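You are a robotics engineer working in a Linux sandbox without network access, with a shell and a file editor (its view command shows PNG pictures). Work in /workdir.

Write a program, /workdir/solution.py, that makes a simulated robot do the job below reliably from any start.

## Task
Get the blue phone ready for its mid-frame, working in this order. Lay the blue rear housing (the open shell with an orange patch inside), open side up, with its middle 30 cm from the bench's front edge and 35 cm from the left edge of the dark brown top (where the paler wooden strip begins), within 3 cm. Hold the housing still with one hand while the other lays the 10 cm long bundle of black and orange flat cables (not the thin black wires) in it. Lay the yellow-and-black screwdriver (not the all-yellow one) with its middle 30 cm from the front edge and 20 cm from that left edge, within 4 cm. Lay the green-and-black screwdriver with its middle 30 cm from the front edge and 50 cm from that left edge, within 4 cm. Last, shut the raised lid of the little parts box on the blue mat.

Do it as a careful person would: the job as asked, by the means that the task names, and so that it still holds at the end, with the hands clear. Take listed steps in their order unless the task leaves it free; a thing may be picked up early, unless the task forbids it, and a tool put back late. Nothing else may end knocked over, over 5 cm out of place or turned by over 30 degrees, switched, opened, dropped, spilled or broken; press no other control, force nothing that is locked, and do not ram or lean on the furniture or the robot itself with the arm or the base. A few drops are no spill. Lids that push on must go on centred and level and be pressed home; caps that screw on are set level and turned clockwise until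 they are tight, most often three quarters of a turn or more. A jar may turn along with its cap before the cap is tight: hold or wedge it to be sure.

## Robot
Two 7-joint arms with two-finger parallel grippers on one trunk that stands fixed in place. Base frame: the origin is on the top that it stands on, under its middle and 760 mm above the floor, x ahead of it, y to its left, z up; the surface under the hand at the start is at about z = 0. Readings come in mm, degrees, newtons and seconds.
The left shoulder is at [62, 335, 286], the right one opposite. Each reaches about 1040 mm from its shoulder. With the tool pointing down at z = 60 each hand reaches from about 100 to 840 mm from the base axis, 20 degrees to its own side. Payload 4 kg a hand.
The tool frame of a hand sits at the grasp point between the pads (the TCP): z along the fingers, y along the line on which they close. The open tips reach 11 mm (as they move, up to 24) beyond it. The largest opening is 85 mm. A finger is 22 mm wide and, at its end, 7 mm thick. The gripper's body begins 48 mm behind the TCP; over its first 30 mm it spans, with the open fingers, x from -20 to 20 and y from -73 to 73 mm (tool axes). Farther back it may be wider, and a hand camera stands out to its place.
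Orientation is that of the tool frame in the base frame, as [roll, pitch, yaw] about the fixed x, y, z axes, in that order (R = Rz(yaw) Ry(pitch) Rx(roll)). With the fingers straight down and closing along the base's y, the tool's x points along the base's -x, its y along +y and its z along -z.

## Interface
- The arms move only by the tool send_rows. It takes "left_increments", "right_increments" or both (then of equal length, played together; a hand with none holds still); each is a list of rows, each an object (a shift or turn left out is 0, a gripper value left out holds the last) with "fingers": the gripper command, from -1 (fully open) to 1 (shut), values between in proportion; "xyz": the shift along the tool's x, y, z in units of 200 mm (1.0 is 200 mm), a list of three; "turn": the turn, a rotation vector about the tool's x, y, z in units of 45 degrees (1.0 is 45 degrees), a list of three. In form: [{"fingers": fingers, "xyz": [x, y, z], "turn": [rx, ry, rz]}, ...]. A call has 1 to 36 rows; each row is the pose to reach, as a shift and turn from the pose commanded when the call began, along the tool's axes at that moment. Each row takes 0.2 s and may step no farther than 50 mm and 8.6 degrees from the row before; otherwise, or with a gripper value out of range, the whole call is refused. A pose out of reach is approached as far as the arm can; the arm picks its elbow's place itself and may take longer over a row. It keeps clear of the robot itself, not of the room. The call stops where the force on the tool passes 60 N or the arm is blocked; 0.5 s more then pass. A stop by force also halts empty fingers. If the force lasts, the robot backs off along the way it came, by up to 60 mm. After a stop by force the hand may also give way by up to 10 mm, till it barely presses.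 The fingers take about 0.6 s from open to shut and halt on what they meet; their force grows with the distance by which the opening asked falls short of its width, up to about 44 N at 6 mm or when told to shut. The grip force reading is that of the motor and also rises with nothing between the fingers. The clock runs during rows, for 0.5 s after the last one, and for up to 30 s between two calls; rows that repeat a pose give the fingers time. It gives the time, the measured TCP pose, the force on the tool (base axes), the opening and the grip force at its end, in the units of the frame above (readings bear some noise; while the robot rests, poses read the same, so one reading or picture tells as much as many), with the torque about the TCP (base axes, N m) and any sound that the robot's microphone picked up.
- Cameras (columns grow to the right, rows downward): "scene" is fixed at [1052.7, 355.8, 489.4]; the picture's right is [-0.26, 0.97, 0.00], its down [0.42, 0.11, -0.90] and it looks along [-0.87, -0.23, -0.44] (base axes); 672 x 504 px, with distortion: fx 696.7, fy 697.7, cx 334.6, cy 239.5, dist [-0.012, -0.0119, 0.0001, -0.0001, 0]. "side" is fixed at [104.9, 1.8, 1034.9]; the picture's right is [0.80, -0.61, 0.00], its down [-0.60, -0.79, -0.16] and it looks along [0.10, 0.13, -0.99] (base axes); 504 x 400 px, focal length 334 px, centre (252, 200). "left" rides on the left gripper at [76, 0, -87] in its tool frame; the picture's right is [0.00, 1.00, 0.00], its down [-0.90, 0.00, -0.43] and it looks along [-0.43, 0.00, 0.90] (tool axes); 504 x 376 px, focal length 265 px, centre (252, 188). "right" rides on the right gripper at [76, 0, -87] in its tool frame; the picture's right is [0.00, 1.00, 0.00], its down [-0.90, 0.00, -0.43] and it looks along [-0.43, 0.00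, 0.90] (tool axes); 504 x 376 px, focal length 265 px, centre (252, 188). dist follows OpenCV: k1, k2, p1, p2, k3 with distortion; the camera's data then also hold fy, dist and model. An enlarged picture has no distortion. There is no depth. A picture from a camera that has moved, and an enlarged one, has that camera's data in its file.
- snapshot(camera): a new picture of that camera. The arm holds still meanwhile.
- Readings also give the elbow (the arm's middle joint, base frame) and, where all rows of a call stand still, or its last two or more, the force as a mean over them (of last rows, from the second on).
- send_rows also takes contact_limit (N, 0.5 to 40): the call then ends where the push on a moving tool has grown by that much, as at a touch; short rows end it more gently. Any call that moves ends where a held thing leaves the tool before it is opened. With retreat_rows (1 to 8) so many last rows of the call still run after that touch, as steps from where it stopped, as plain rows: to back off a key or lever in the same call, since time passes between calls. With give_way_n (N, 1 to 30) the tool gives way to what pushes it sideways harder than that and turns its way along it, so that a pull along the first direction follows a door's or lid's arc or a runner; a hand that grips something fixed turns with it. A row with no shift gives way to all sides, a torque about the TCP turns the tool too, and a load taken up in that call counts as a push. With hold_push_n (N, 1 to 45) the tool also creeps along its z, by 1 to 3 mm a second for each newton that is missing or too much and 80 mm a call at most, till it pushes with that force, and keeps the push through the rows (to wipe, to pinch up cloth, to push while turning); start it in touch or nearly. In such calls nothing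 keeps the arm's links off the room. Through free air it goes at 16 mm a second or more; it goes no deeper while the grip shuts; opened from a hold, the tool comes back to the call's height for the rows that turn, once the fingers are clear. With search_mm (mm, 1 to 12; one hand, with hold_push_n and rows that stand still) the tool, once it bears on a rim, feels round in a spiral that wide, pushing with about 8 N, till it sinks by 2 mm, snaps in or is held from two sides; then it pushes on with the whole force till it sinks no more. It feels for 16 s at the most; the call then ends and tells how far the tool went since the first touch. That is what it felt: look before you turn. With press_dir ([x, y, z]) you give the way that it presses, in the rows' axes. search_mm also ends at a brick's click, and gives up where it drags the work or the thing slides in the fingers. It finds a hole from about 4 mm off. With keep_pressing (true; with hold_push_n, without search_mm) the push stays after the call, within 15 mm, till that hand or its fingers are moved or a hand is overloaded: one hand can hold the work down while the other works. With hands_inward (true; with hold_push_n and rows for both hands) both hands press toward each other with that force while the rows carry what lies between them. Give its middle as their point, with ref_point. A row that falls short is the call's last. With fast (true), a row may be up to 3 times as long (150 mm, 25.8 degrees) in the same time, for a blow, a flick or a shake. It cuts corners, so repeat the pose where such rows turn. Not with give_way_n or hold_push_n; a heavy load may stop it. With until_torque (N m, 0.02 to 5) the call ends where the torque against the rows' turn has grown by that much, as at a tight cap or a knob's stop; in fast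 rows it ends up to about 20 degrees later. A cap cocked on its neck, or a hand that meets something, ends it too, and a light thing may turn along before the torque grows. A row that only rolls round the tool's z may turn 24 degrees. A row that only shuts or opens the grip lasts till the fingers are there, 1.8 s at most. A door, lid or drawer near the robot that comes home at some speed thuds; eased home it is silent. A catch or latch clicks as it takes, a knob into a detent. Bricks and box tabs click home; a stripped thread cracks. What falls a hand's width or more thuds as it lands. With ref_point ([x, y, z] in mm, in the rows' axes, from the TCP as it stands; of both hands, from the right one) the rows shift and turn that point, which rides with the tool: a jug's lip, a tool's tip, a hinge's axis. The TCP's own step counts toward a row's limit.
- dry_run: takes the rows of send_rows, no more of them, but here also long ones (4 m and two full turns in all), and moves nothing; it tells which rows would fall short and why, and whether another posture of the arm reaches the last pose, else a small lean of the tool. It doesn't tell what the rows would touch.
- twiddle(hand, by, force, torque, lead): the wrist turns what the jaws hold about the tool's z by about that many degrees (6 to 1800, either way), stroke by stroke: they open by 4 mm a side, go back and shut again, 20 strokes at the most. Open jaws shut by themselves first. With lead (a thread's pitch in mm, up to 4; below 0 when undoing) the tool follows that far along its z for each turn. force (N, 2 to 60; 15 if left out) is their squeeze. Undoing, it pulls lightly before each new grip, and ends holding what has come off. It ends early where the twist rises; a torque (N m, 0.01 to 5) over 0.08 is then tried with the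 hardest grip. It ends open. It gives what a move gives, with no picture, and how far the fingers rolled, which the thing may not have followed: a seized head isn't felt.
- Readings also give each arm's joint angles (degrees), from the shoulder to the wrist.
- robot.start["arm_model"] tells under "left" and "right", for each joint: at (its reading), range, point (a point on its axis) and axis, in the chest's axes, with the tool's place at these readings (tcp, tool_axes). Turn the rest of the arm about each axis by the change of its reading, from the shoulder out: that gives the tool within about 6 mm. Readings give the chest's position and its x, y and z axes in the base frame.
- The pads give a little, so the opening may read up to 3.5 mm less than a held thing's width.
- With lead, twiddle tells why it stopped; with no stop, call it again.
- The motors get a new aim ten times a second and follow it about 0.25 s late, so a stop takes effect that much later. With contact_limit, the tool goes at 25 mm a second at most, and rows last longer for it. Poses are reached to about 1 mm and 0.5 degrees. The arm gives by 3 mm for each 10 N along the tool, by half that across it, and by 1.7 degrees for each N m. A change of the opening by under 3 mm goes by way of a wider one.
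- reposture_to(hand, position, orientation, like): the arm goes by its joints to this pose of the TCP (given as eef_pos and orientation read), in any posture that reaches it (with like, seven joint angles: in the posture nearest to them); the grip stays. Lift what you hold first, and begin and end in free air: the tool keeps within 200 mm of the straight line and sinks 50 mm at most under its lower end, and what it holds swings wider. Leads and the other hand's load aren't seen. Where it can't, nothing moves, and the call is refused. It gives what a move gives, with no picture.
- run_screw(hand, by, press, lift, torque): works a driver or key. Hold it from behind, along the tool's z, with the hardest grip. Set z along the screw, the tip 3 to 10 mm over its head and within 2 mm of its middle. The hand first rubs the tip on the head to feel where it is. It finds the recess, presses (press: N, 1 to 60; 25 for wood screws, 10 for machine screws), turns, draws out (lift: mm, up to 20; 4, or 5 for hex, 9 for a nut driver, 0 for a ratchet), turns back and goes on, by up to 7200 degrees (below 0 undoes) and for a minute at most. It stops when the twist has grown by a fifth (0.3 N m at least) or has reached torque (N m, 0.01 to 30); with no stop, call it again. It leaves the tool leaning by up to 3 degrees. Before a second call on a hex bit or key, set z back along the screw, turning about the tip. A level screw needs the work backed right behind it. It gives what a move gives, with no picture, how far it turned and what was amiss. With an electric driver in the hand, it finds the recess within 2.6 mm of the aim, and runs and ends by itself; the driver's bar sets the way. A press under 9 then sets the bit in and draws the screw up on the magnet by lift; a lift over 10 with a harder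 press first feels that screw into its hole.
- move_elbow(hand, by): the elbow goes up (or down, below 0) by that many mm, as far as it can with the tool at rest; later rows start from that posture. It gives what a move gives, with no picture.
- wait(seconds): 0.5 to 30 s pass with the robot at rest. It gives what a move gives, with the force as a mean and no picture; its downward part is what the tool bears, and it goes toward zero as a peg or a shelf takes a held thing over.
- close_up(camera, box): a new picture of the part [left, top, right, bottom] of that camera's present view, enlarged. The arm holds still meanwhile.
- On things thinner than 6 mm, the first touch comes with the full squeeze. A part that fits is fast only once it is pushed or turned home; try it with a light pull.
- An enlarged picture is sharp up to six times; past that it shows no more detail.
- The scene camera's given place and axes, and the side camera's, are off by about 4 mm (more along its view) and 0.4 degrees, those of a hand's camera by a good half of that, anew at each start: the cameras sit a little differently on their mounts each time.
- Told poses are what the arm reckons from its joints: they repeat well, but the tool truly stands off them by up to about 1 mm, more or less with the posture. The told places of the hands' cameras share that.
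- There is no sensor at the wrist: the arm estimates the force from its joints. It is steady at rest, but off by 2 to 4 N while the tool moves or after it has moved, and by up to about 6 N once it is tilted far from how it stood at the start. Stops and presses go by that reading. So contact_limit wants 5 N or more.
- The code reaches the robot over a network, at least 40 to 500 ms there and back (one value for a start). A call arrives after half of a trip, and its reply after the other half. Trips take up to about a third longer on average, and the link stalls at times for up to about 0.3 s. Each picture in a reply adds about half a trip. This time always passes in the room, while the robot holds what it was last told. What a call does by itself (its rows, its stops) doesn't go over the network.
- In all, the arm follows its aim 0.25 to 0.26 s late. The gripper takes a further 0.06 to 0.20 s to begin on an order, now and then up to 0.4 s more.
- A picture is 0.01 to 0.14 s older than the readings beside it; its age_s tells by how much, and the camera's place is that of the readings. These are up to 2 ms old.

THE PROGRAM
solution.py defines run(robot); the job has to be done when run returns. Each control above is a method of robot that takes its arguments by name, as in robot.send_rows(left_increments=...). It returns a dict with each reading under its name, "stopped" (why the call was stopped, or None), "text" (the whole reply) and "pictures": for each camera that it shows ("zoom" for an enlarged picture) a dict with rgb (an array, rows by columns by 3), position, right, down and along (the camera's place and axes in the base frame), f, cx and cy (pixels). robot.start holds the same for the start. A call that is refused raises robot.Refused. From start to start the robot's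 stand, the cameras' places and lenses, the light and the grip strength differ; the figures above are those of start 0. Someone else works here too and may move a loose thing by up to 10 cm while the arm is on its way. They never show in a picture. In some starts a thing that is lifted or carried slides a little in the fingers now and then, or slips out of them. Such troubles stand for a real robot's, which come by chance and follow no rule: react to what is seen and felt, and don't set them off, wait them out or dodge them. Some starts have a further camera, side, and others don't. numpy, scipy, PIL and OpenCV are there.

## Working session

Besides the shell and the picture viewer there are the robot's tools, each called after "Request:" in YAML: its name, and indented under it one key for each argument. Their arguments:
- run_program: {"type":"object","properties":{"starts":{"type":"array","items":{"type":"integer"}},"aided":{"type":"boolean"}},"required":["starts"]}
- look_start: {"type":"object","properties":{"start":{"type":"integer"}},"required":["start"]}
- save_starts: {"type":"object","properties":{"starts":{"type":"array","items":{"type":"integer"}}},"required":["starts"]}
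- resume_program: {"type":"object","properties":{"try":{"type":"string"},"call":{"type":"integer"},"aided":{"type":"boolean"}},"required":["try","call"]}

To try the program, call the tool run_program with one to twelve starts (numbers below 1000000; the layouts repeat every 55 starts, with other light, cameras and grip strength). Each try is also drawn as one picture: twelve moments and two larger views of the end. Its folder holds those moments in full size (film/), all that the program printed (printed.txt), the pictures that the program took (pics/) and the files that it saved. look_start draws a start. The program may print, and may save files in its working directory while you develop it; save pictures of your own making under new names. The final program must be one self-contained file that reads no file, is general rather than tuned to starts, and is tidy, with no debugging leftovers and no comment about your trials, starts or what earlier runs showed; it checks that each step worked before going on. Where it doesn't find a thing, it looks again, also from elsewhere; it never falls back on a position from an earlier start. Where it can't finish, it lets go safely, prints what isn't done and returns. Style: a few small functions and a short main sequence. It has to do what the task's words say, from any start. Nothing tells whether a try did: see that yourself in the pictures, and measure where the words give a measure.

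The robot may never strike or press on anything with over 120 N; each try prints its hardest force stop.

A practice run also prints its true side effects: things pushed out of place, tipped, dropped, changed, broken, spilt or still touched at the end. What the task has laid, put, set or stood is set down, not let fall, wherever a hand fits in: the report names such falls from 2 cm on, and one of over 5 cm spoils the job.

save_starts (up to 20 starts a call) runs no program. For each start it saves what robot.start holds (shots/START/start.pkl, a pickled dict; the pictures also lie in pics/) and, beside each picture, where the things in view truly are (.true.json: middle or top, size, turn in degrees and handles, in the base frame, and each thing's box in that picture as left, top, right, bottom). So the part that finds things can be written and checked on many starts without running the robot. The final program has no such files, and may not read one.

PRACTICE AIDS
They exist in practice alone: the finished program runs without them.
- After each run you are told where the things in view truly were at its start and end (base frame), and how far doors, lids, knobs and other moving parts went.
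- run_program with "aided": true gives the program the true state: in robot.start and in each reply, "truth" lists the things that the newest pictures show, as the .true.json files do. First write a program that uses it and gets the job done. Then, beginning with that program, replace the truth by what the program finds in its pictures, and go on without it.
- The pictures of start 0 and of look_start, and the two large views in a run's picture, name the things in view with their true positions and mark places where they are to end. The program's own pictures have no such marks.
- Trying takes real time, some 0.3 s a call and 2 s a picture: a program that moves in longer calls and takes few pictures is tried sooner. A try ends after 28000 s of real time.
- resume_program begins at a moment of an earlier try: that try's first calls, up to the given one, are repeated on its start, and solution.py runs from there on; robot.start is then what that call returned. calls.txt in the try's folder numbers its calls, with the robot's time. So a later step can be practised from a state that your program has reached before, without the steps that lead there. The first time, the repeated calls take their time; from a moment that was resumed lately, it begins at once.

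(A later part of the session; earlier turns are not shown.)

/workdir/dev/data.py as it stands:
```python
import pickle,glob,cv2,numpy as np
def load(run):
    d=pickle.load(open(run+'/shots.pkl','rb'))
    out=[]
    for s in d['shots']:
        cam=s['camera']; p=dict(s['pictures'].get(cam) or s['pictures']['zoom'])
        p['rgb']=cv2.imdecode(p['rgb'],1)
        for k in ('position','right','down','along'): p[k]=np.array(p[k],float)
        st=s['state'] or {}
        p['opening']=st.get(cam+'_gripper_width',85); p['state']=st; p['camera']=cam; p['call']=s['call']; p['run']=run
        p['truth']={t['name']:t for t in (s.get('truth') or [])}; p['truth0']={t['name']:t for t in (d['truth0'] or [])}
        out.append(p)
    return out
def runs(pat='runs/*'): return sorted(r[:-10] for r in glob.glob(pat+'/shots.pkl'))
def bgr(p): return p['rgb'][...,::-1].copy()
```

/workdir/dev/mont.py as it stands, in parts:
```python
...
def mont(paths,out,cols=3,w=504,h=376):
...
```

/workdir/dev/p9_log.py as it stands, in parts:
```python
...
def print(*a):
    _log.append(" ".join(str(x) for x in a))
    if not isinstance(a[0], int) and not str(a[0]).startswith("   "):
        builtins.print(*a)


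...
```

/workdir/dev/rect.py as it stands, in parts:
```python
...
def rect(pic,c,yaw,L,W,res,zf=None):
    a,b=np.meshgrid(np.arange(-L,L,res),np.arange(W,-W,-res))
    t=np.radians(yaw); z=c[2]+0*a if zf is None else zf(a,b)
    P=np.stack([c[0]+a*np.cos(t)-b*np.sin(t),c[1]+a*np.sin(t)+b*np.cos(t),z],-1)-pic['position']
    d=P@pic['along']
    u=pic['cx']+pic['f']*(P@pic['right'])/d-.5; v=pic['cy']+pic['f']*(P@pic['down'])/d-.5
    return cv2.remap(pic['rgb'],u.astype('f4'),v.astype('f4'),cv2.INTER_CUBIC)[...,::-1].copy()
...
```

View /workdir/v/a.png

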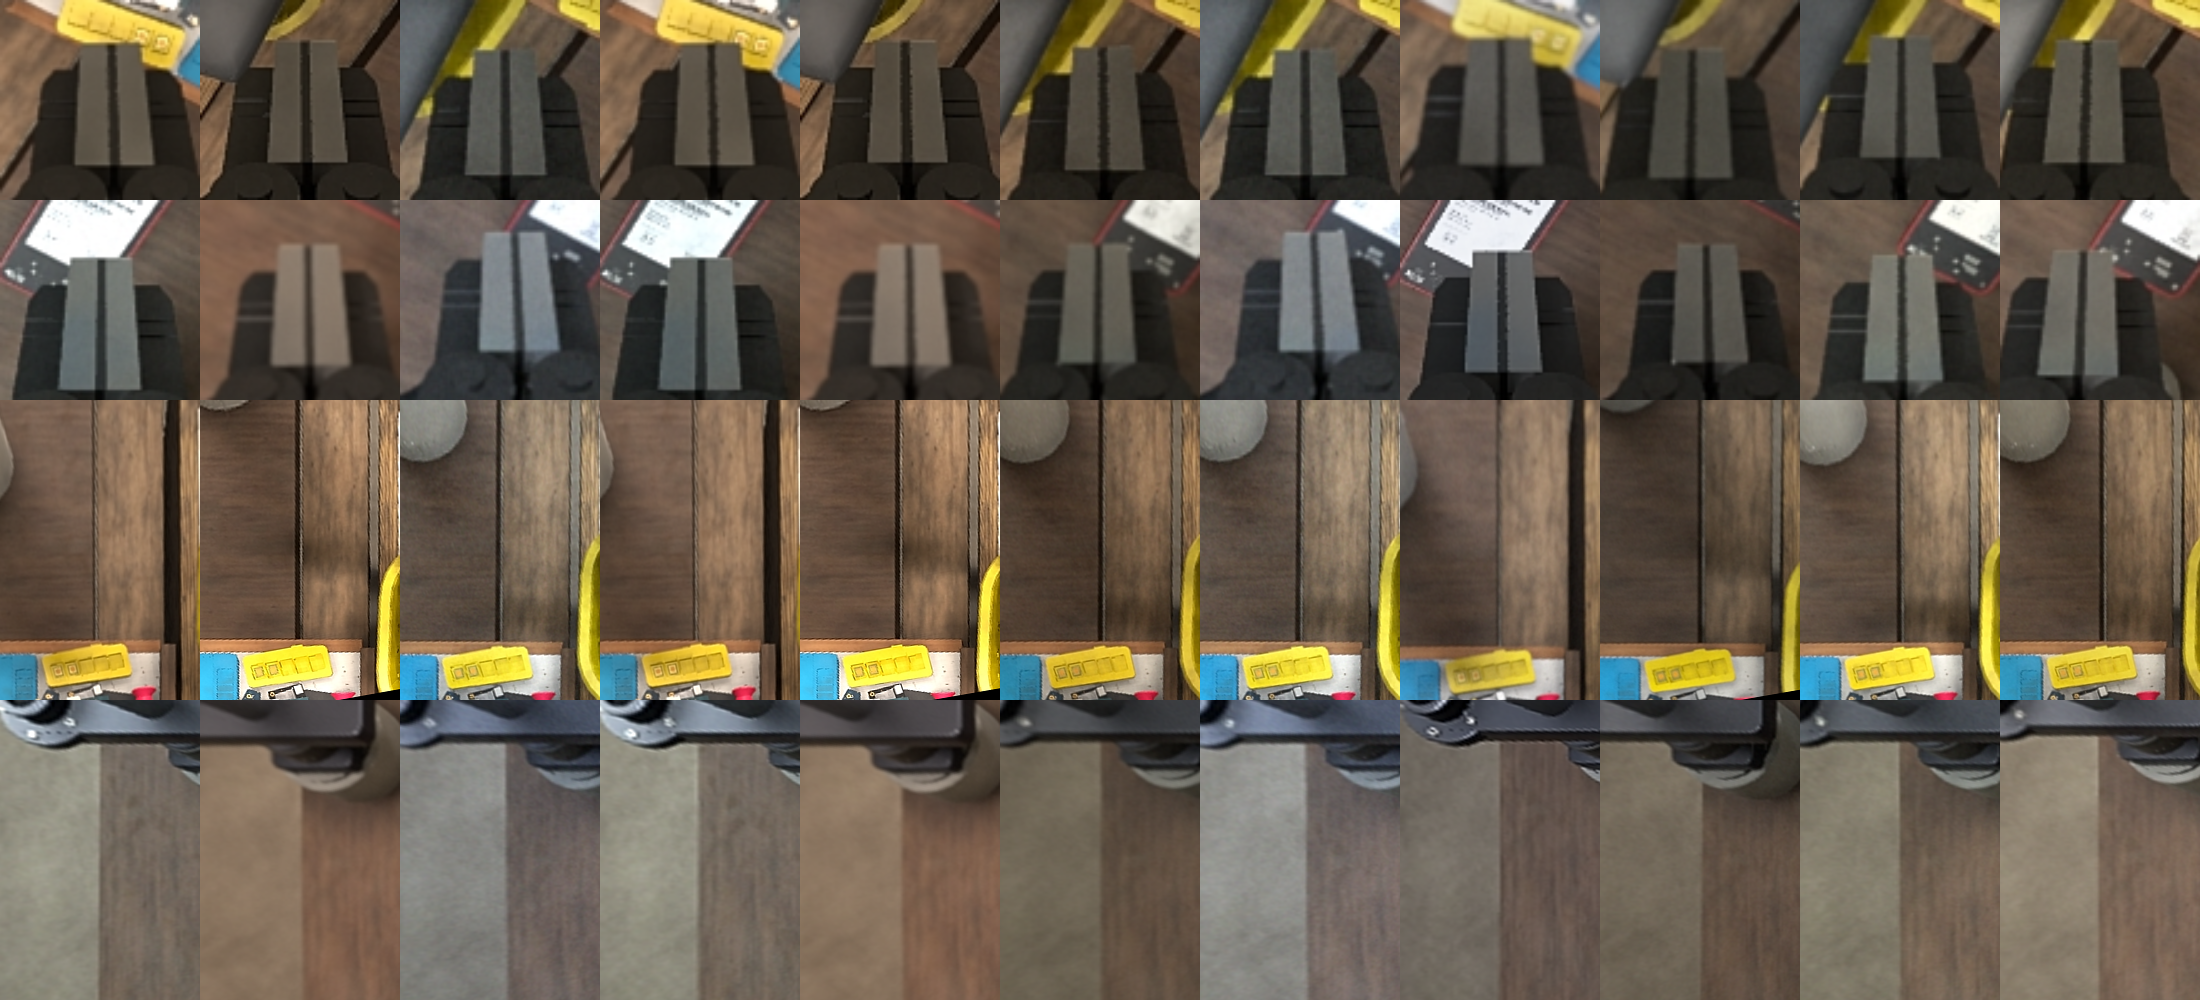

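```bash
cd /workdir && cat >> dev/data.py <<'E'
def calib(p):
    im=p['rgb'].astype('f4'); g=im[226:250].mean((0,2))
    k=np.zeros(41); x=np.abs(np.arange(-20,21)); k[(x>=3)&(x<=9)]=1/14; k[x<=1]=-.5/3; k[(x>=15)&(x<=18)]=-.5/8
    c=np.convolve(g,k,'same'); i=232+np.argmax(c[232:273])
    pad=im[226:250][:,i+np.r_[-9:-3,4:10]].reshape(-1,3).mean(0)
    return (i-251.5)*115/265, pad.mean()/pad
def balanced(run):
    d=load(run); cal={p['camera']:calib(p) for p in d[:2]}
    for p in d:
        e,g=cal[p['camera']]
        p['raw']=p['rgb']; p['rgb']=np.clip(p['rgb']*g,0,255).astype('u1'); p['position']=p['position']-e*p['right']
    return d
NAMES=dict(h="blue rear housing",c="flex cable bundle",y="yellow precision screwdriver",g="green precision screwdriver",l="left mat lid")
def tpose(p,k):
    t=p['truth'].get(NAMES[k])
    if t is None: return None
    return np.array([t['pivot'][0],t['centre'][1],12,0] if k=='l' else t['centre']+[t['yaw']],float)
def pix(p,P):
    d=np.asarray(P)[:3]-p['position']; return p['cx']+p['f']*(d@p['right'])/(d@p['along']), p['cy']+p['f']*(d@p['down'])/(d@p['along']), d@p['along']
E
python3 - <<'E'
import sys; sys.path.insert(0,'dev')
from data import *; from mont import mont
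from rect import rect
import random
D=[p for r in runs('runs/00[78]*') for p in balanced(r)]
random.seed(1); out=[]
for k,n,W in (('h',24,50),('c',16,35),('y',16,20),('g',16,20),('l',8,45)):
    c=[]
    for p in D:
        q=tpose(p,k)
        if q is None: continue
        u,v,z=pix(p,q)
        if abs(u-252)<200 and 30<v<260 and z<380: c.append((p,q))
    random.shuffle(c); ims=[rect(p,q[:3]+[0,0,3*(k=='h')],q[3],88,W,.7,(lambda a,b:12+np.maximum(a,0)*.781) if k=='l' else None) for p,q in c[:n]]
    out+=[np.hstack(ims[i:i+8]) for i in range(0,n,8)]
cv2.imwrite('v/a.png',np.vstack(out))
E
```

```text
(no output)
```

View /workdir/v/a.png

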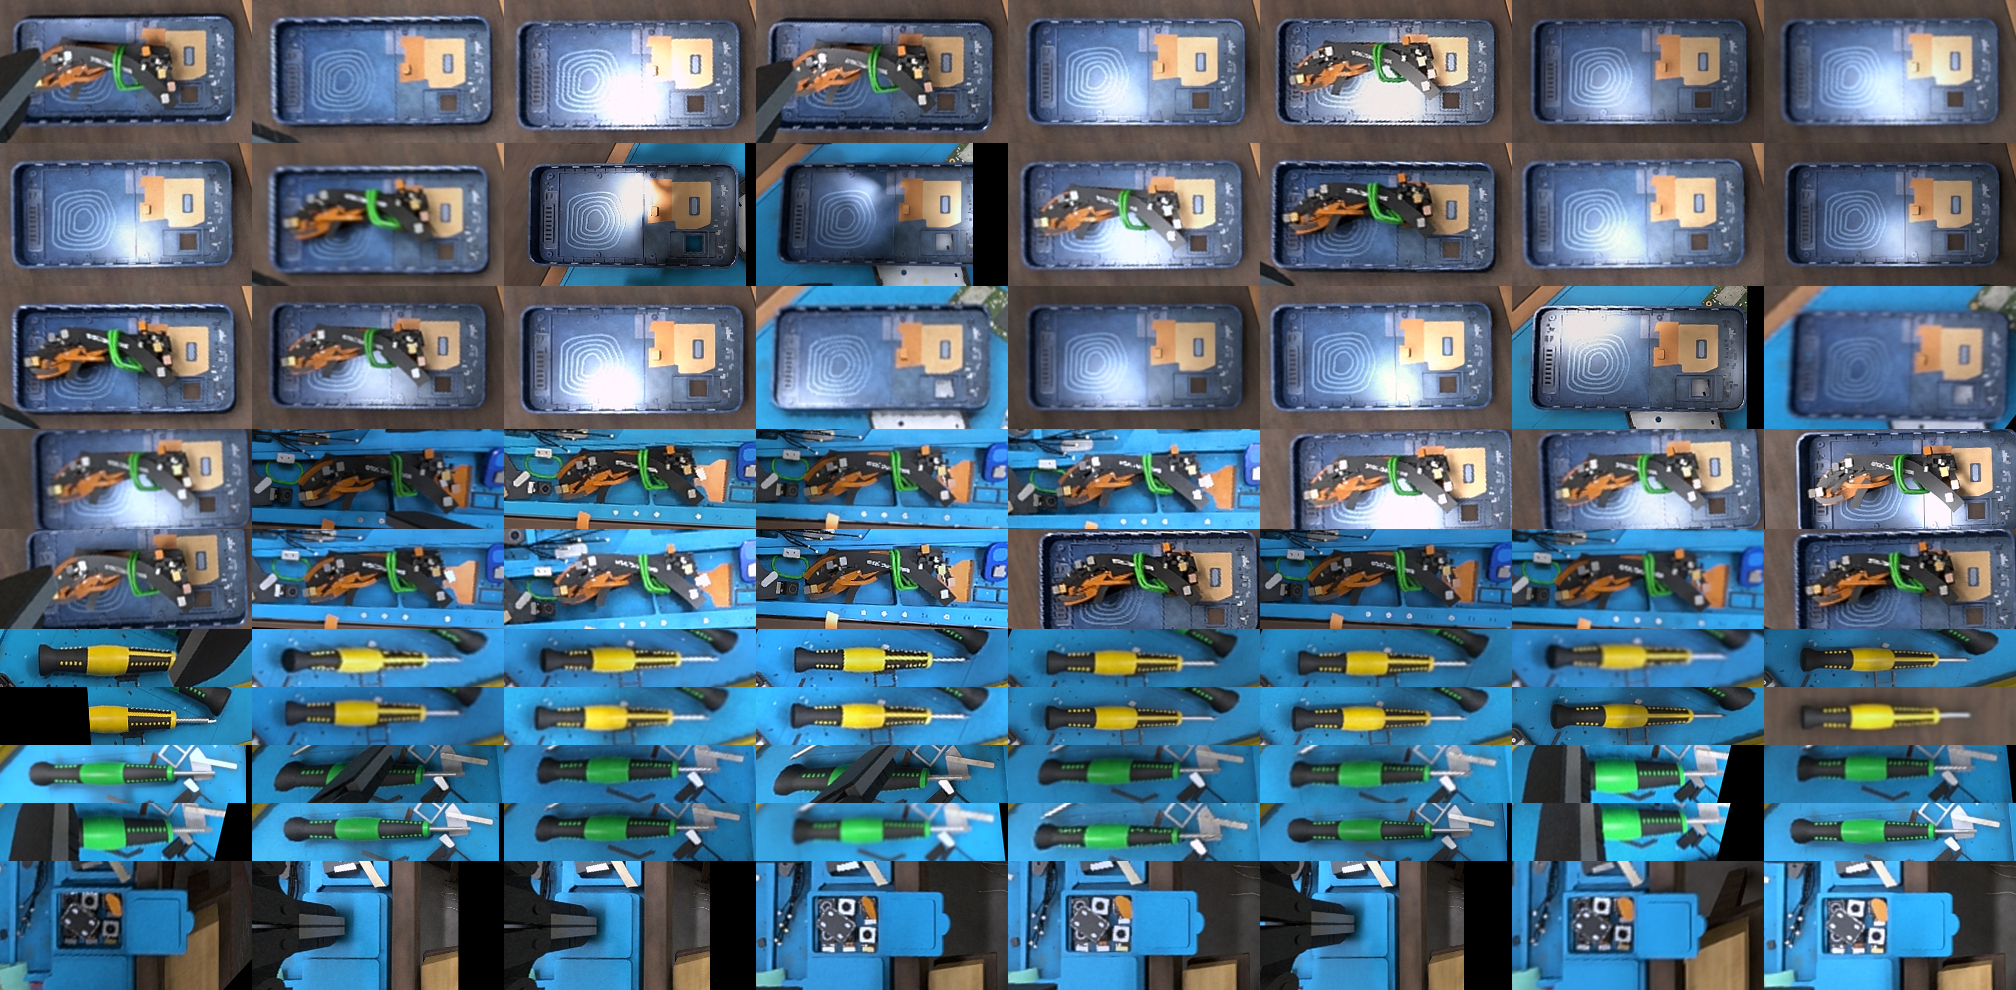

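```bash
cd /workdir && python3 - <<'E'
import sys; sys.path.insert(0,'dev')
from data import *; from mont import mont
d=balanced('runs/008_start5')
print([(p['call'],p['camera'],p['opening']) for p in d])
ims=[]
for p in d[4:]:
    im=bgr(p); cv2.putText(im,str(p['call']),(5,20),0,.7,(0,255,255),2)
    g=int(265*(p['opening']/2-1)/125)
    cv2.polylines(im,[np.array([(0,205),(252-g,205),(252-g,340),(252+g,340),(252+g,205),(504,205)])],False,(255,0,255),1)
    ims.append(im)
mont(ims,'v/a.png',cols=5,w=400,h=300)
E
```

```text
[(6, 'left', 0.0), (11, 'right', 0.0), (14, 'left', 85.2), (16, 'right', 85.2), (19, 'right', 85.2), (21, 'right', 85.2), (24, 'right', 85.2), (37, 'right', 85.2), (41, 'left', 85.2), (43, 'left', 85.2), (45, 'left', 85.2), (48, 'left', 43.9), (55, 'right', 85.2), (57, 'right', 85.2), (70, 'right', 74.8), (79, 'right', 85.2), (81, 'right', 85.2), (83, 'right', 85.2), (86, 'right', 37.6), (99, 'right', 85.2), (101, 'right', 85.2), (103, 'right', 85.2), (106, 'right', 38.4), (119, 'right', 85.2), (122, 'left', 43.9), (124, 'left', 43.9), (126, 'left', 43.9), (133, 'left', 0.0), (135, 'left', 0.0), (139, 'left', 85.2)]
```

View /workdir/v/a.png

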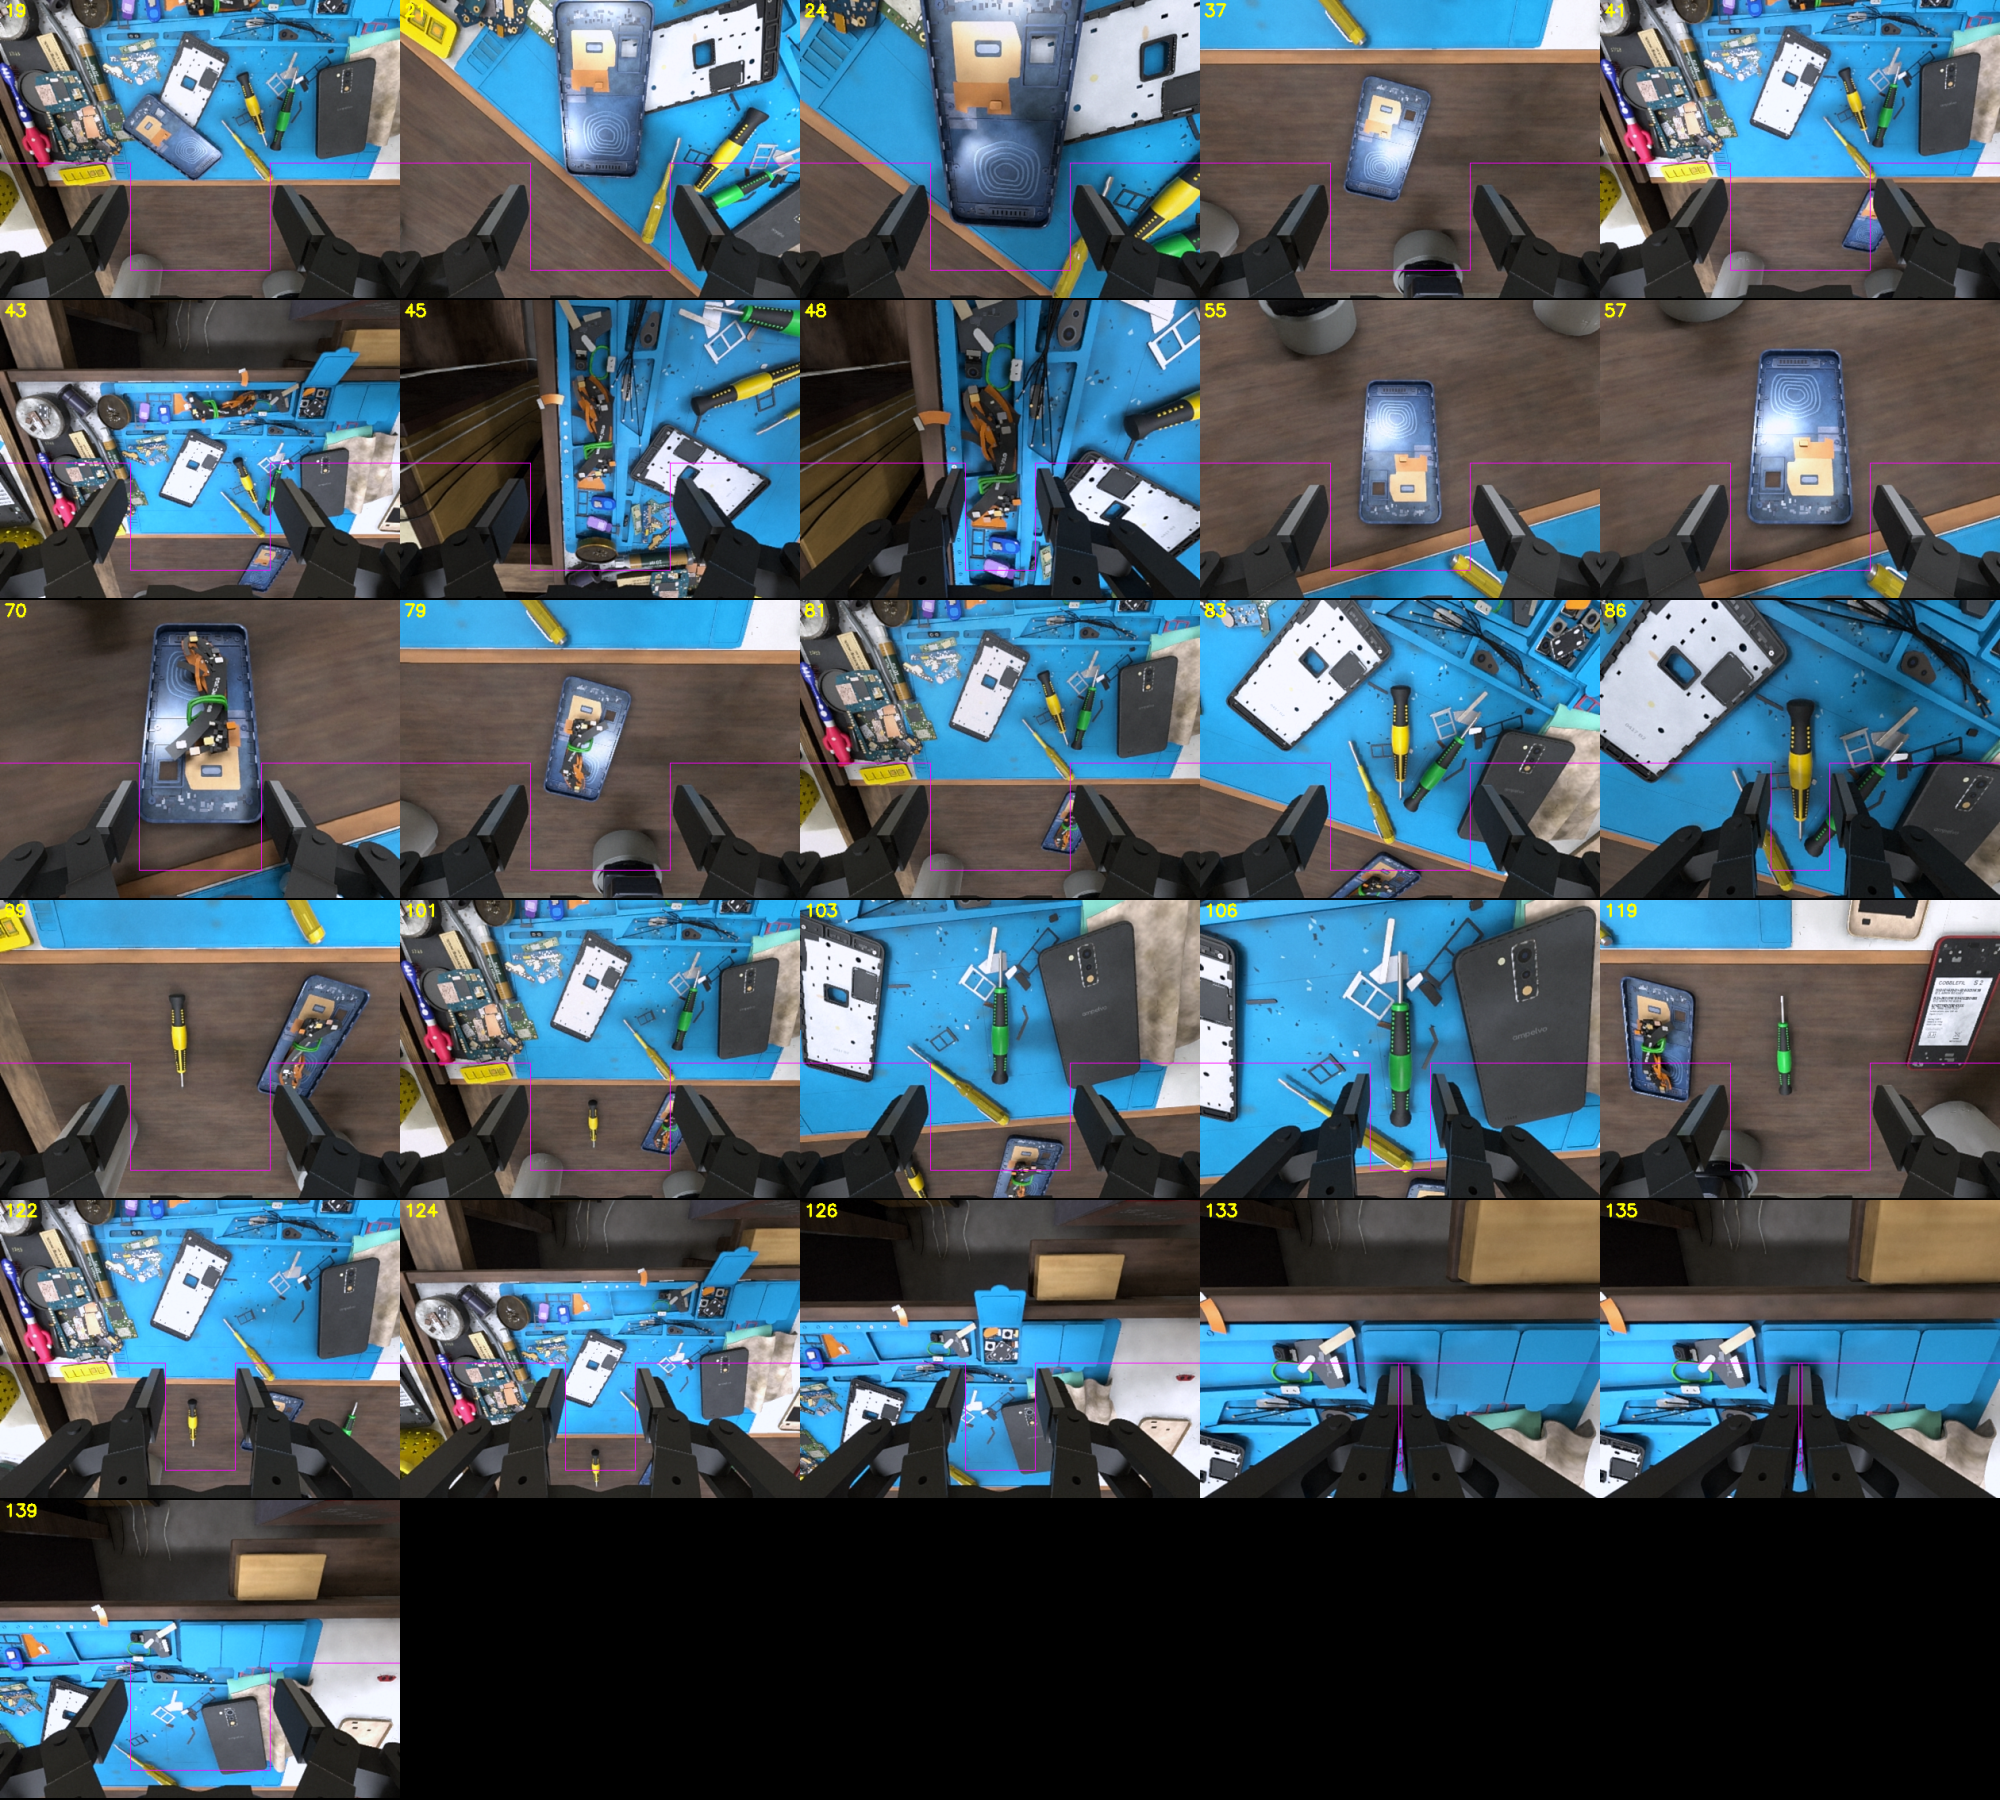

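```bash
cd /workdir && python3 - <<'E'
import sys; sys.path.insert(0,'dev')
from data import *
D=[p for r in runs('runs/00[78]*') for p in balanced(r)]
R={'h':{'rim':(-60,60,31,36,3),'rim2':(-60,60,-36,-31,3),'end':(-75,-70,-25,25,3),'in':(-60,0,-25,25,-2),'orange':(14,26,0,22,-2),'tan':(32,54,-6,3,-2),'out':(-60,60,42,48,0)},
'c':{'black':(-25,5,7,14,2),'black2':(18,40,6,15,2),'orange':(-32,-8,-6,-1,2),'green':(10,14,-4,14,3),'tail':(36,42,-9,-4,2)},
'y':{'cap':(-60,-46,-4,4,3),'col':(-26,-2,-5,5,3),'fr':(5,27,-4,4,3),'out':(-28,0,11,15,0)},
'g':{'cap':(-60,-46,-4,4,3),'col':(-26,-2,-5,5,3),'fr':(5,27,-4,4,3)},
'l':{'lid':(10,35,-15,15,16),'box':(-42,-8,-15,15,-3),'beside':(22,40,26,34,24)}}
for k,rs in R.items():
  for n,(x0,x1,y0,y1,z) in rs.items():
    S=[]
    for p in D:
        q=tpose(p,k)
        if q is None or p['opening']<30 or (k=='l' and p['truth'][NAMES[k]]['now']<100): continue
        a,b=np.meshgrid(np.linspace(x0,x1,10),np.linspace(y0,y1,4)); t=np.radians(q[3])
        P=np.stack([q[0]+a*np.cos(t)-b*np.sin(t),q[1]+a*np.sin(t)+b*np.cos(t),q[2]+z+0*a],-1).reshape(-1,3)-p['position']
        d=P@p['along']; u=p['cx']+p['f']*(P@p['right'])/d; v=p['cy']+p['f']*(P@p['down'])/d
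        if not((u>0)&(u<503)&(v>0)&(v<205)).all() or d.max()>400: continue
        hsv=cv2.cvtColor(p['rgb'].astype('f4')/255,cv2.COLOR_RGB2HSV)
        S.append(hsv[v.astype(int),u.astype(int)])
    S=np.vstack(S); S=np.c_[S,S[:,1]*S[:,2]]
    pc=np.percentile(S,[5,25,50,75,95],axis=0)
    print(k,n.ljust(7),len(S)//40,'H',pc[:,0].round().astype(int),'S',pc[:,1].round(2),'V',pc[:,2].round(2),'C',pc[:,3].round(2))
S=np.vstack([cv2.cvtColor(p['rgb'].astype('f4')/255,cv2.COLOR_RGB2HSV)[100:200:10,60:140:10].reshape(-1,3) for p in D if abs(p['state'].get('right_orientation',[0,0])[1]+45)<3 and p['camera']=='right'])
S=np.c_[S,S[:,1]*S[:,2]];pc=np.percentile(S,[5,25,50,75,95],axis=0);print('brown H',pc[:,0].round().astype(int),'S',pc[:,1].round(2),'V',pc[:,2].round(2),'C',pc[:,3].round(2))
E
```

```text
h rim     10 H [206 217 219 222 224] S [0.24 0.36 0.43 0.53 0.67] V [0.28 0.43 0.52 0.61 0.86] C [0.11 0.17 0.22 0.26 0.47]
h rim2    10 H [208 217 219 220 222] S [0.18 0.33 0.39 0.46 0.6 ] V [0.3  0.42 0.51 0.68 0.96] C [0.1  0.17 0.21 0.24 0.29]
h end     35 H [207 218 221 223 244] S [0.13 0.35 0.56 0.69 0.83] V [0.11 0.16 0.3  0.43 0.76] C [0.05 0.1  0.13 0.17 0.35]
h in      47 H [147 215 217 219 223] S [0.04 0.29 0.41 0.47 0.55] V [0.39 0.56 0.69 0.87 1.  ] C [0.03 0.2  0.26 0.31 0.36]
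h orange  80 H [ 15  26  28  40 255] S [0.03 0.18 0.46 0.55 0.62] V [0.16 0.53 0.76 0.91 1.  ] C [0.01 0.1  0.34 0.42 0.48]
h tan     65 H [ 25  31  33  51 224] S [0.04 0.17 0.3  0.36 0.42] V [0.43 0.69 0.83 0.95 1.  ] C [0.03 0.13 0.23 0.28 0.31]
h out     15 H [ 18 199 203 204 206] S [0.1  0.7  0.74 0.77 0.82] V [0.35 0.67 0.81 0.9  1.  ] C [0.04 0.45 0.61 0.69 0.73]
c black   35 H [ 16 205 223 234 270] S [0.02 0.06 0.1  0.14 0.5 ] V [0.15 0.21 0.29 0.52 0.87] C [0.   0.02 0.03 0.06 0.22]
c black2  40 H [  0  40 211 240 300] S [0.02 0.04 0.08 0.14 0.43] V [0.11 0.19 0.28 0.42 0.93] C [0.   0.01 0.02 0.05 0.23]
c orange  44 H [ 15  24  27  28 217] S [0.13 0.52 0.66 0.77 0.91] V [0.16 0.4  0.56 0.72 0.93] C [0.03 0.22 0.38 0.49 0.59]
c green   51 H [113 121 131 191 225] S [0.04 0.19 0.44 0.57 0.79] V [0.14 0.27 0.43 0.65 0.9 ] C [0.01 0.05 0.18 0.31 0.41]
c tail    42 H [  0 180 221 233 300] S [0.02 0.04 0.07 0.13 0.4 ] V [0.19 0.25 0.41 0.54 0.98] C [0.01 0.02 0.03 0.05 0.15]
y cap     81 H [ 54 207 218 230 270] S [0.03 0.08 0.12 0.21 0.57] V [0.12 0.18 0.25 0.31 0.41] C [0.01 0.02 0.03 0.05 0.18]
y col     52 H [49 51 52 55 68] S [0.46 0.66 0.78 0.9  0.98] V [0.47 0.76 0.86 0.93 0.98] C [0.25 0.54 0.66 0.75 0.85]
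y fr      28 H [ 43  47  49  63 206] S [0.09 0.38 0.53 0.68 0.91] V [0.16 0.27 0.43 0.66 0.93] C [0.03 0.12 0.23 0.36 0.47]
y out     54 H [ 18 202 204 206 209] S [0.2  0.64 0.71 0.75 0.79] V [0.27 0.52 0.63 0.73 0.86] C [0.06 0.3  0.45 0.53 0.64]
g cap     27 H [140 200 207 220 240] S [0.03 0.08 0.14 0.44 0.71] V [0.16 0.2  0.24 0.3  0.59] C [0.01 0.02 0.03 0.11 0.41]
g col     42 H [130 132 133 137 188] S [0.55 0.66 0.71 0.75 0.78] V [0.38 0.58 0.67 0.75 0.87] C [0.24 0.42 0.47 0.53 0.59]
g fr      73 H [132 150 193 213 240] S [0.05 0.1  0.22 0.5  0.78] V [0.16 0.22 0.27 0.35 0.65] C [0.01 0.03 0.05 0.16 0.45]
l lid     23 H [201 202 203 204 205] S [0.75 0.8  0.82 0.82 0.84] V [0.71 0.85 0.91 0.96 1.  ] C [0.59 0.69 0.74 0.78 0.82]
l box     33 H [ 25 205 218 229 260] S [0.04 0.11 0.16 0.42 0.79] V [0.12 0.23 0.38 0.51 0.87] C [0.01 0.03 0.06 0.14 0.49]
l beside  23 H [  0  16  25  33 216] S [0.05 0.1  0.18 0.33 0.7 ] V [0.09 0.15 0.19 0.24 0.43] C [0.01 0.02 0.04 0.06 0.17]
brown H [14 18 20 22 26] S [0.19 0.22 0.24 0.26 0.33] V [0.21 0.3  0.36 0.4  0.45] C [0.06 0.07 0.08 0.1  0.11]
```

```bash
cd /workdir && for r in 007_start0 007_start1 008_start2 008_start3 008_start5 008_start8 008_start11; do echo $r; tail -22 runs/$r/log.txt | grep -v snapshot | head -12 | cut -c1-220 | sed 's/ q \[[^]]*\]//' | tail -9; done; grep -h heard runs/00[78]*/log.txt | sed 's/ q \[[^]]*\]//' | cut -c1-200
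```

```text
007_start0
123 233s L [546.7, 85.1, 139.8] [-180, 0, 0] F [-1, 1, 0] w 44.1
125 236s L [546.6, 85.2, 139.8] [-180, 0, 0] F [0, 0, 0] w 0.0
126 237s L [620.7, 84.6, 108.2] [-180, 0, 0] F [-2, 2, -1] w 0.0
127 240s L [619.4, 85.4, 59.4] [-180, 0, 0] F [0, 0, 1] w 0.0
128 245s L [541.8, 85.3, 78.3] [-180, 0, 0] F [2, 1, 0] w 0.0
129 248s L [513.6, 84.7, 46.2] [-180, 0, 0] F [1, 1, 0] w 0.0
130 252s L [514.4, 84.3, 36.6] [-180, 0, 0] F [-1, 1, 0] w 0.0 heard: thud touch
      truth left mat lid [519.0, 85.0, 12.0] -0.0 None
132 256s L [514.2, 84.3, 36.5] [-180, 0, 0] F [-1, 1, 1] w 0.0 touch
007_start1
126 219s L [647.2, 35.2, 141.1] [-180, 0, 0] F [-3, 1, 0] w 0.0
127 220s L [720.2, 35.2, 108.0] [178, -5, 0] F [-1, -2, 0] w 0.0
128 222s L [719.7, 34.5, 59.7] [178, -5, 0] F [-2, 1, 1] w 0.0
129 227s L [642.5, 35.1, 77.2] [178, -5, 0] F [-1, 1, 2] w 0.0
130 231s L [613.3, 34.5, 46.3] [177, -5, 0] F [0, 1, 2] w 0.0
131 234s L [613.4, 34.7, 36.6] [177, -5, 0] F [0, 1, 2] w 0.0 touch
      truth left mat lid [619.0, 35.0, 12.0] -0.0 None
133 238s L [613.3, 34.8, 36.5] [178, -5, 0] F [0, 1, 2] w 0.0 touch
135 240s L [612.4, 35.4, 109.9] [177, -5, 0] F [-1, 1, -1] w 0.0
008_start2
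199 388s L [596.4, 35.1, 139.7] [-180, 0, 0] F [2, 1, 2] w 44.2
201 389s L [596.5, 35.5, 140.0] [-180, 0, 0] F [2, 1, 2] w 0.0
202 391s L [670.2, 34.3, 108.8] [-180, 0, 0] F [0, 0, 2] w 0.0
203 393s L [670.2, 34.8, 59.4] [-180, 0, 0] F [0, 0, 3] w 0.0
204 398s L [591.6, 36.1, 77.8] [-180, 0, 0] F [3, 0, 3] w 0.0
205 402s L [564.2, 34.7, 45.4] [-180, 0, 0] F [2, -1, 3] w 0.0
206 405s L [564.3, 34.5, 36.2] [-180, 0, 0] F [0, 1, 3] w 0.0 heard: thud touch
      truth left mat lid [569.0, 35.0, 12.0] -0.0 None
208 409s L [564.1, 34.6, 36.2] [-180, 0, 0] F [0, 1, 3] w 0.0 touch
008_start3
139 267s L [546.2, 84.4, 139.8] [-180, 0, 0] F [0, 1, 1] w 44.4
141 269s L [546.4, 84.7, 140.2] [180, 0, 0] F [0, 1, 1] w 0.0
142 271s L [619.9, 85.2, 108.8] [-180, 0, 0] F [0, 0, -1] w 0.0
143 273s L [620.6, 85.6, 59.4] [-180, 0, 0] F [-1, 1, 1] w 0.0
144 278s L [541.5, 84.0, 77.6] [-180, 0, 0] F [-1, 1, 1] w 0.0
145 282s L [514.0, 85.1, 46.3] [-180, 0, 0] F [0, 0, 1] w 0.0
146 286s L [513.8, 84.8, 36.5] [-180, 0, 0] F [0, 0, 2] w 0.0 heard: thud touch
      truth left mat lid [519.0, 85.0, 12.0] -0.0 None
148 290s L [513.6, 84.7, 36.5] [-180, 0, 0] F [-1, 0, 2] w 0.0 touch
008_start5
125 217s L [597.3, 34.5, 140.6] [180, 0, 0] F [-1, -1, 2] w 43.9
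127 219s L [597.4, 35.0, 140.5] [180, 0, 0] F [1, -2, 3] w 0.0
128 220s L [669.4, 34.7, 109.0] [180, 0, 0] F [-3, -2, 3] w 0.0
129 223s L [671.1, 35.3, 59.5] [180, 0, 0] F [0, -2, 3] w 0.0
130 228s L [591.4, 34.8, 77.6] [180, 0, 0] F [1, -3, 3] w 0.0
131 231s L [563.9, 36.0, 45.1] [180, 0, 0] F [0, -3, 1] w 0.0
132 234s L [564.7, 35.6, 36.3] [180, 0, 0] F [0, -2, 2] w 0.0 heard: thud touch
      truth left mat lid [569.0, 35.0, 12.0] -0.0 None
134 238s L [564.6, 35.7, 36.3] [180, 0, 0] F [0, -1, 3] w 0.0 touch
008_start8
123 215s L [596.1, 35.2, 139.3] [-180, 0, 0] F [-2, -1, 0] w 43.9
125 217s L [596.2, 35.4, 139.8] [-180, 0, 0] F [-1, -1, 0] w 0.0
126 218s L [670.1, 35.2, 109.4] [-180, 0, 0] F [-1, 0, -2] w 0.0
127 221s L [670.4, 34.3, 58.9] [-180, 0, 0] F [-1, -1, 0] w 0.0
128 226s L [591.8, 34.7, 77.5] [180, 0, 0] F [2, 0, -1] w 0.0
129 229s L [564.3, 35.5, 46.1] [-180, 0, 0] F [-1, 0, 0] w 0.0
130 233s L [564.2, 35.3, 37.9] [180, 0, 0] F [-1, -1, 1] w 0.0 touch
      truth left mat lid [569.0, 35.0, 13.0] 2.3 None
132 237s L [564.2, 35.4, 37.8] [-180, 0, 0] F [-3, -2, 4] w 0.0 touch
008_start11
124 252s L [597.3, 34.8, 139.4] [-180, 0, 0] F [0, 1, -2] w 43.6
126 255s L [597.1, 34.9, 140.4] [180, 0, 0] F [0, 1, -2] w 0.0
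127 256s L [670.3, 34.8, 108.7] [-180, 0, 0] F [0, 1, -2] w 0.0
128 259s L [670.5, 34.8, 59.1] [-180, 0, 0] F [0, 1, 0] w 0.0
129 264s L [591.4, 35.5, 78.5] [-180, 0, 0] F [2, 0, 1] w 0.0
130 268s L [563.6, 35.1, 45.4] [-180, 0, 0] F [1, 1, 1] w 0.0
131 272s L [564.0, 34.9, 36.4] [-180, 0, 0] F [0, 0, 0] w 0.0 touch
      truth left mat lid [569.0, 35.0, 12.0] -0.0 None
133 276s L [563.9, 35.0, 36.4] [-180, 0, 0] F [-1, 0, 0] w 0.0 touch
130 252s L [514.4, 84.3, 36.6] [-180, 0, 0] F [-1, 1, 0] w 0.0 heard: thud touch
206 405s L [564.3, 34.5, 36.2] [-180, 0, 0] F [0, 1, 3] w 0.0 heard: thud touch
146 286s L [513.8, 84.8, 36.5] [-180, 0, 0] F [0, 0, 2] w 0.0 heard: thud touch
132 234s L [564.7, 35.6, 36.3] [180, 0, 0] F [0, -2, 2] w 0.0 heard: thud touch
```

```bash
cd /workdir && python3 - <<'E'
import sys; sys.path.insert(0,'dev')
from data import *; from mont import mont
from rect import rect
ims=[]
for r in ['runs/008_start8','runs/008_start5','runs/008_start11']:
    d=balanced(r)
    q=tpose(d[-4],'l')
    ims+=[rect(p,q[:3]-[20,0,0],-90+0,45,45,.15) for p in (d[-4],d[-2],d[-1])]
mont(ims,'v/a.png',cols=3,w=600,h=600)
for n,t in d[-4]['truth'].items():
    c=t.get('centre')
    if c and np.hypot(c[0]-q[0]+22,c[1]-q[1])<60: print(n,{k:v for k,v in t.items() if k not in('name','box')})
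E
```

```text
left mat lid {'centre': [619.0, 35.0, 29.0], 'handles': [[642.0, 35.0, 47.0]], 'moves': 'turns', 'axis': [0.0, 1.0, 0.0], 'pivot': [597.0, 57.0, 12.0], 'now': 142.0, 'shut_open': [0.0, 142.0]}
orange flex tab {'centre': [588.0, 46.0, 11.0], 'size': [19.0, 10.0, 1.0], 'yaw': 115.0, 'tilt': 36, 'foot_top_z': [6.0, 15.0]}
large ringer speaker {'centre': [563.0, 34.0, 8.0], 'size': [24.0, 17.0, 3.0], 'yaw': -35.0, 'tilt': 0, 'foot_top_z': [7.0, 10.0]}
large camera module {'centre': [555.0, 44.0, 4.0], 'size': [18.0, 12.0, 5.0], 'yaw': -86.0, 'tilt': 0, 'foot_top_z': [2.0, 7.0]}
metal bracket strip {'centre': [590.0, 73.0, 9.0], 'size': [25.0, 7.0, 1.0], 'yaw': 122.0, 'tilt': 1, 'foot_top_z': [8.0, 9.0]}
middle mat lid {'centre': [569.0, -11.0, 12.0], 'handles': [[540.0, -11.0, 12.0]], 'moves': 'turns', 'axis': [0.0, 1.0, 0.0], 'pivot': [597.0, 11.0, 12.0], 'now': -0.0, 'shut_open': [0.0, 142.0]}
```

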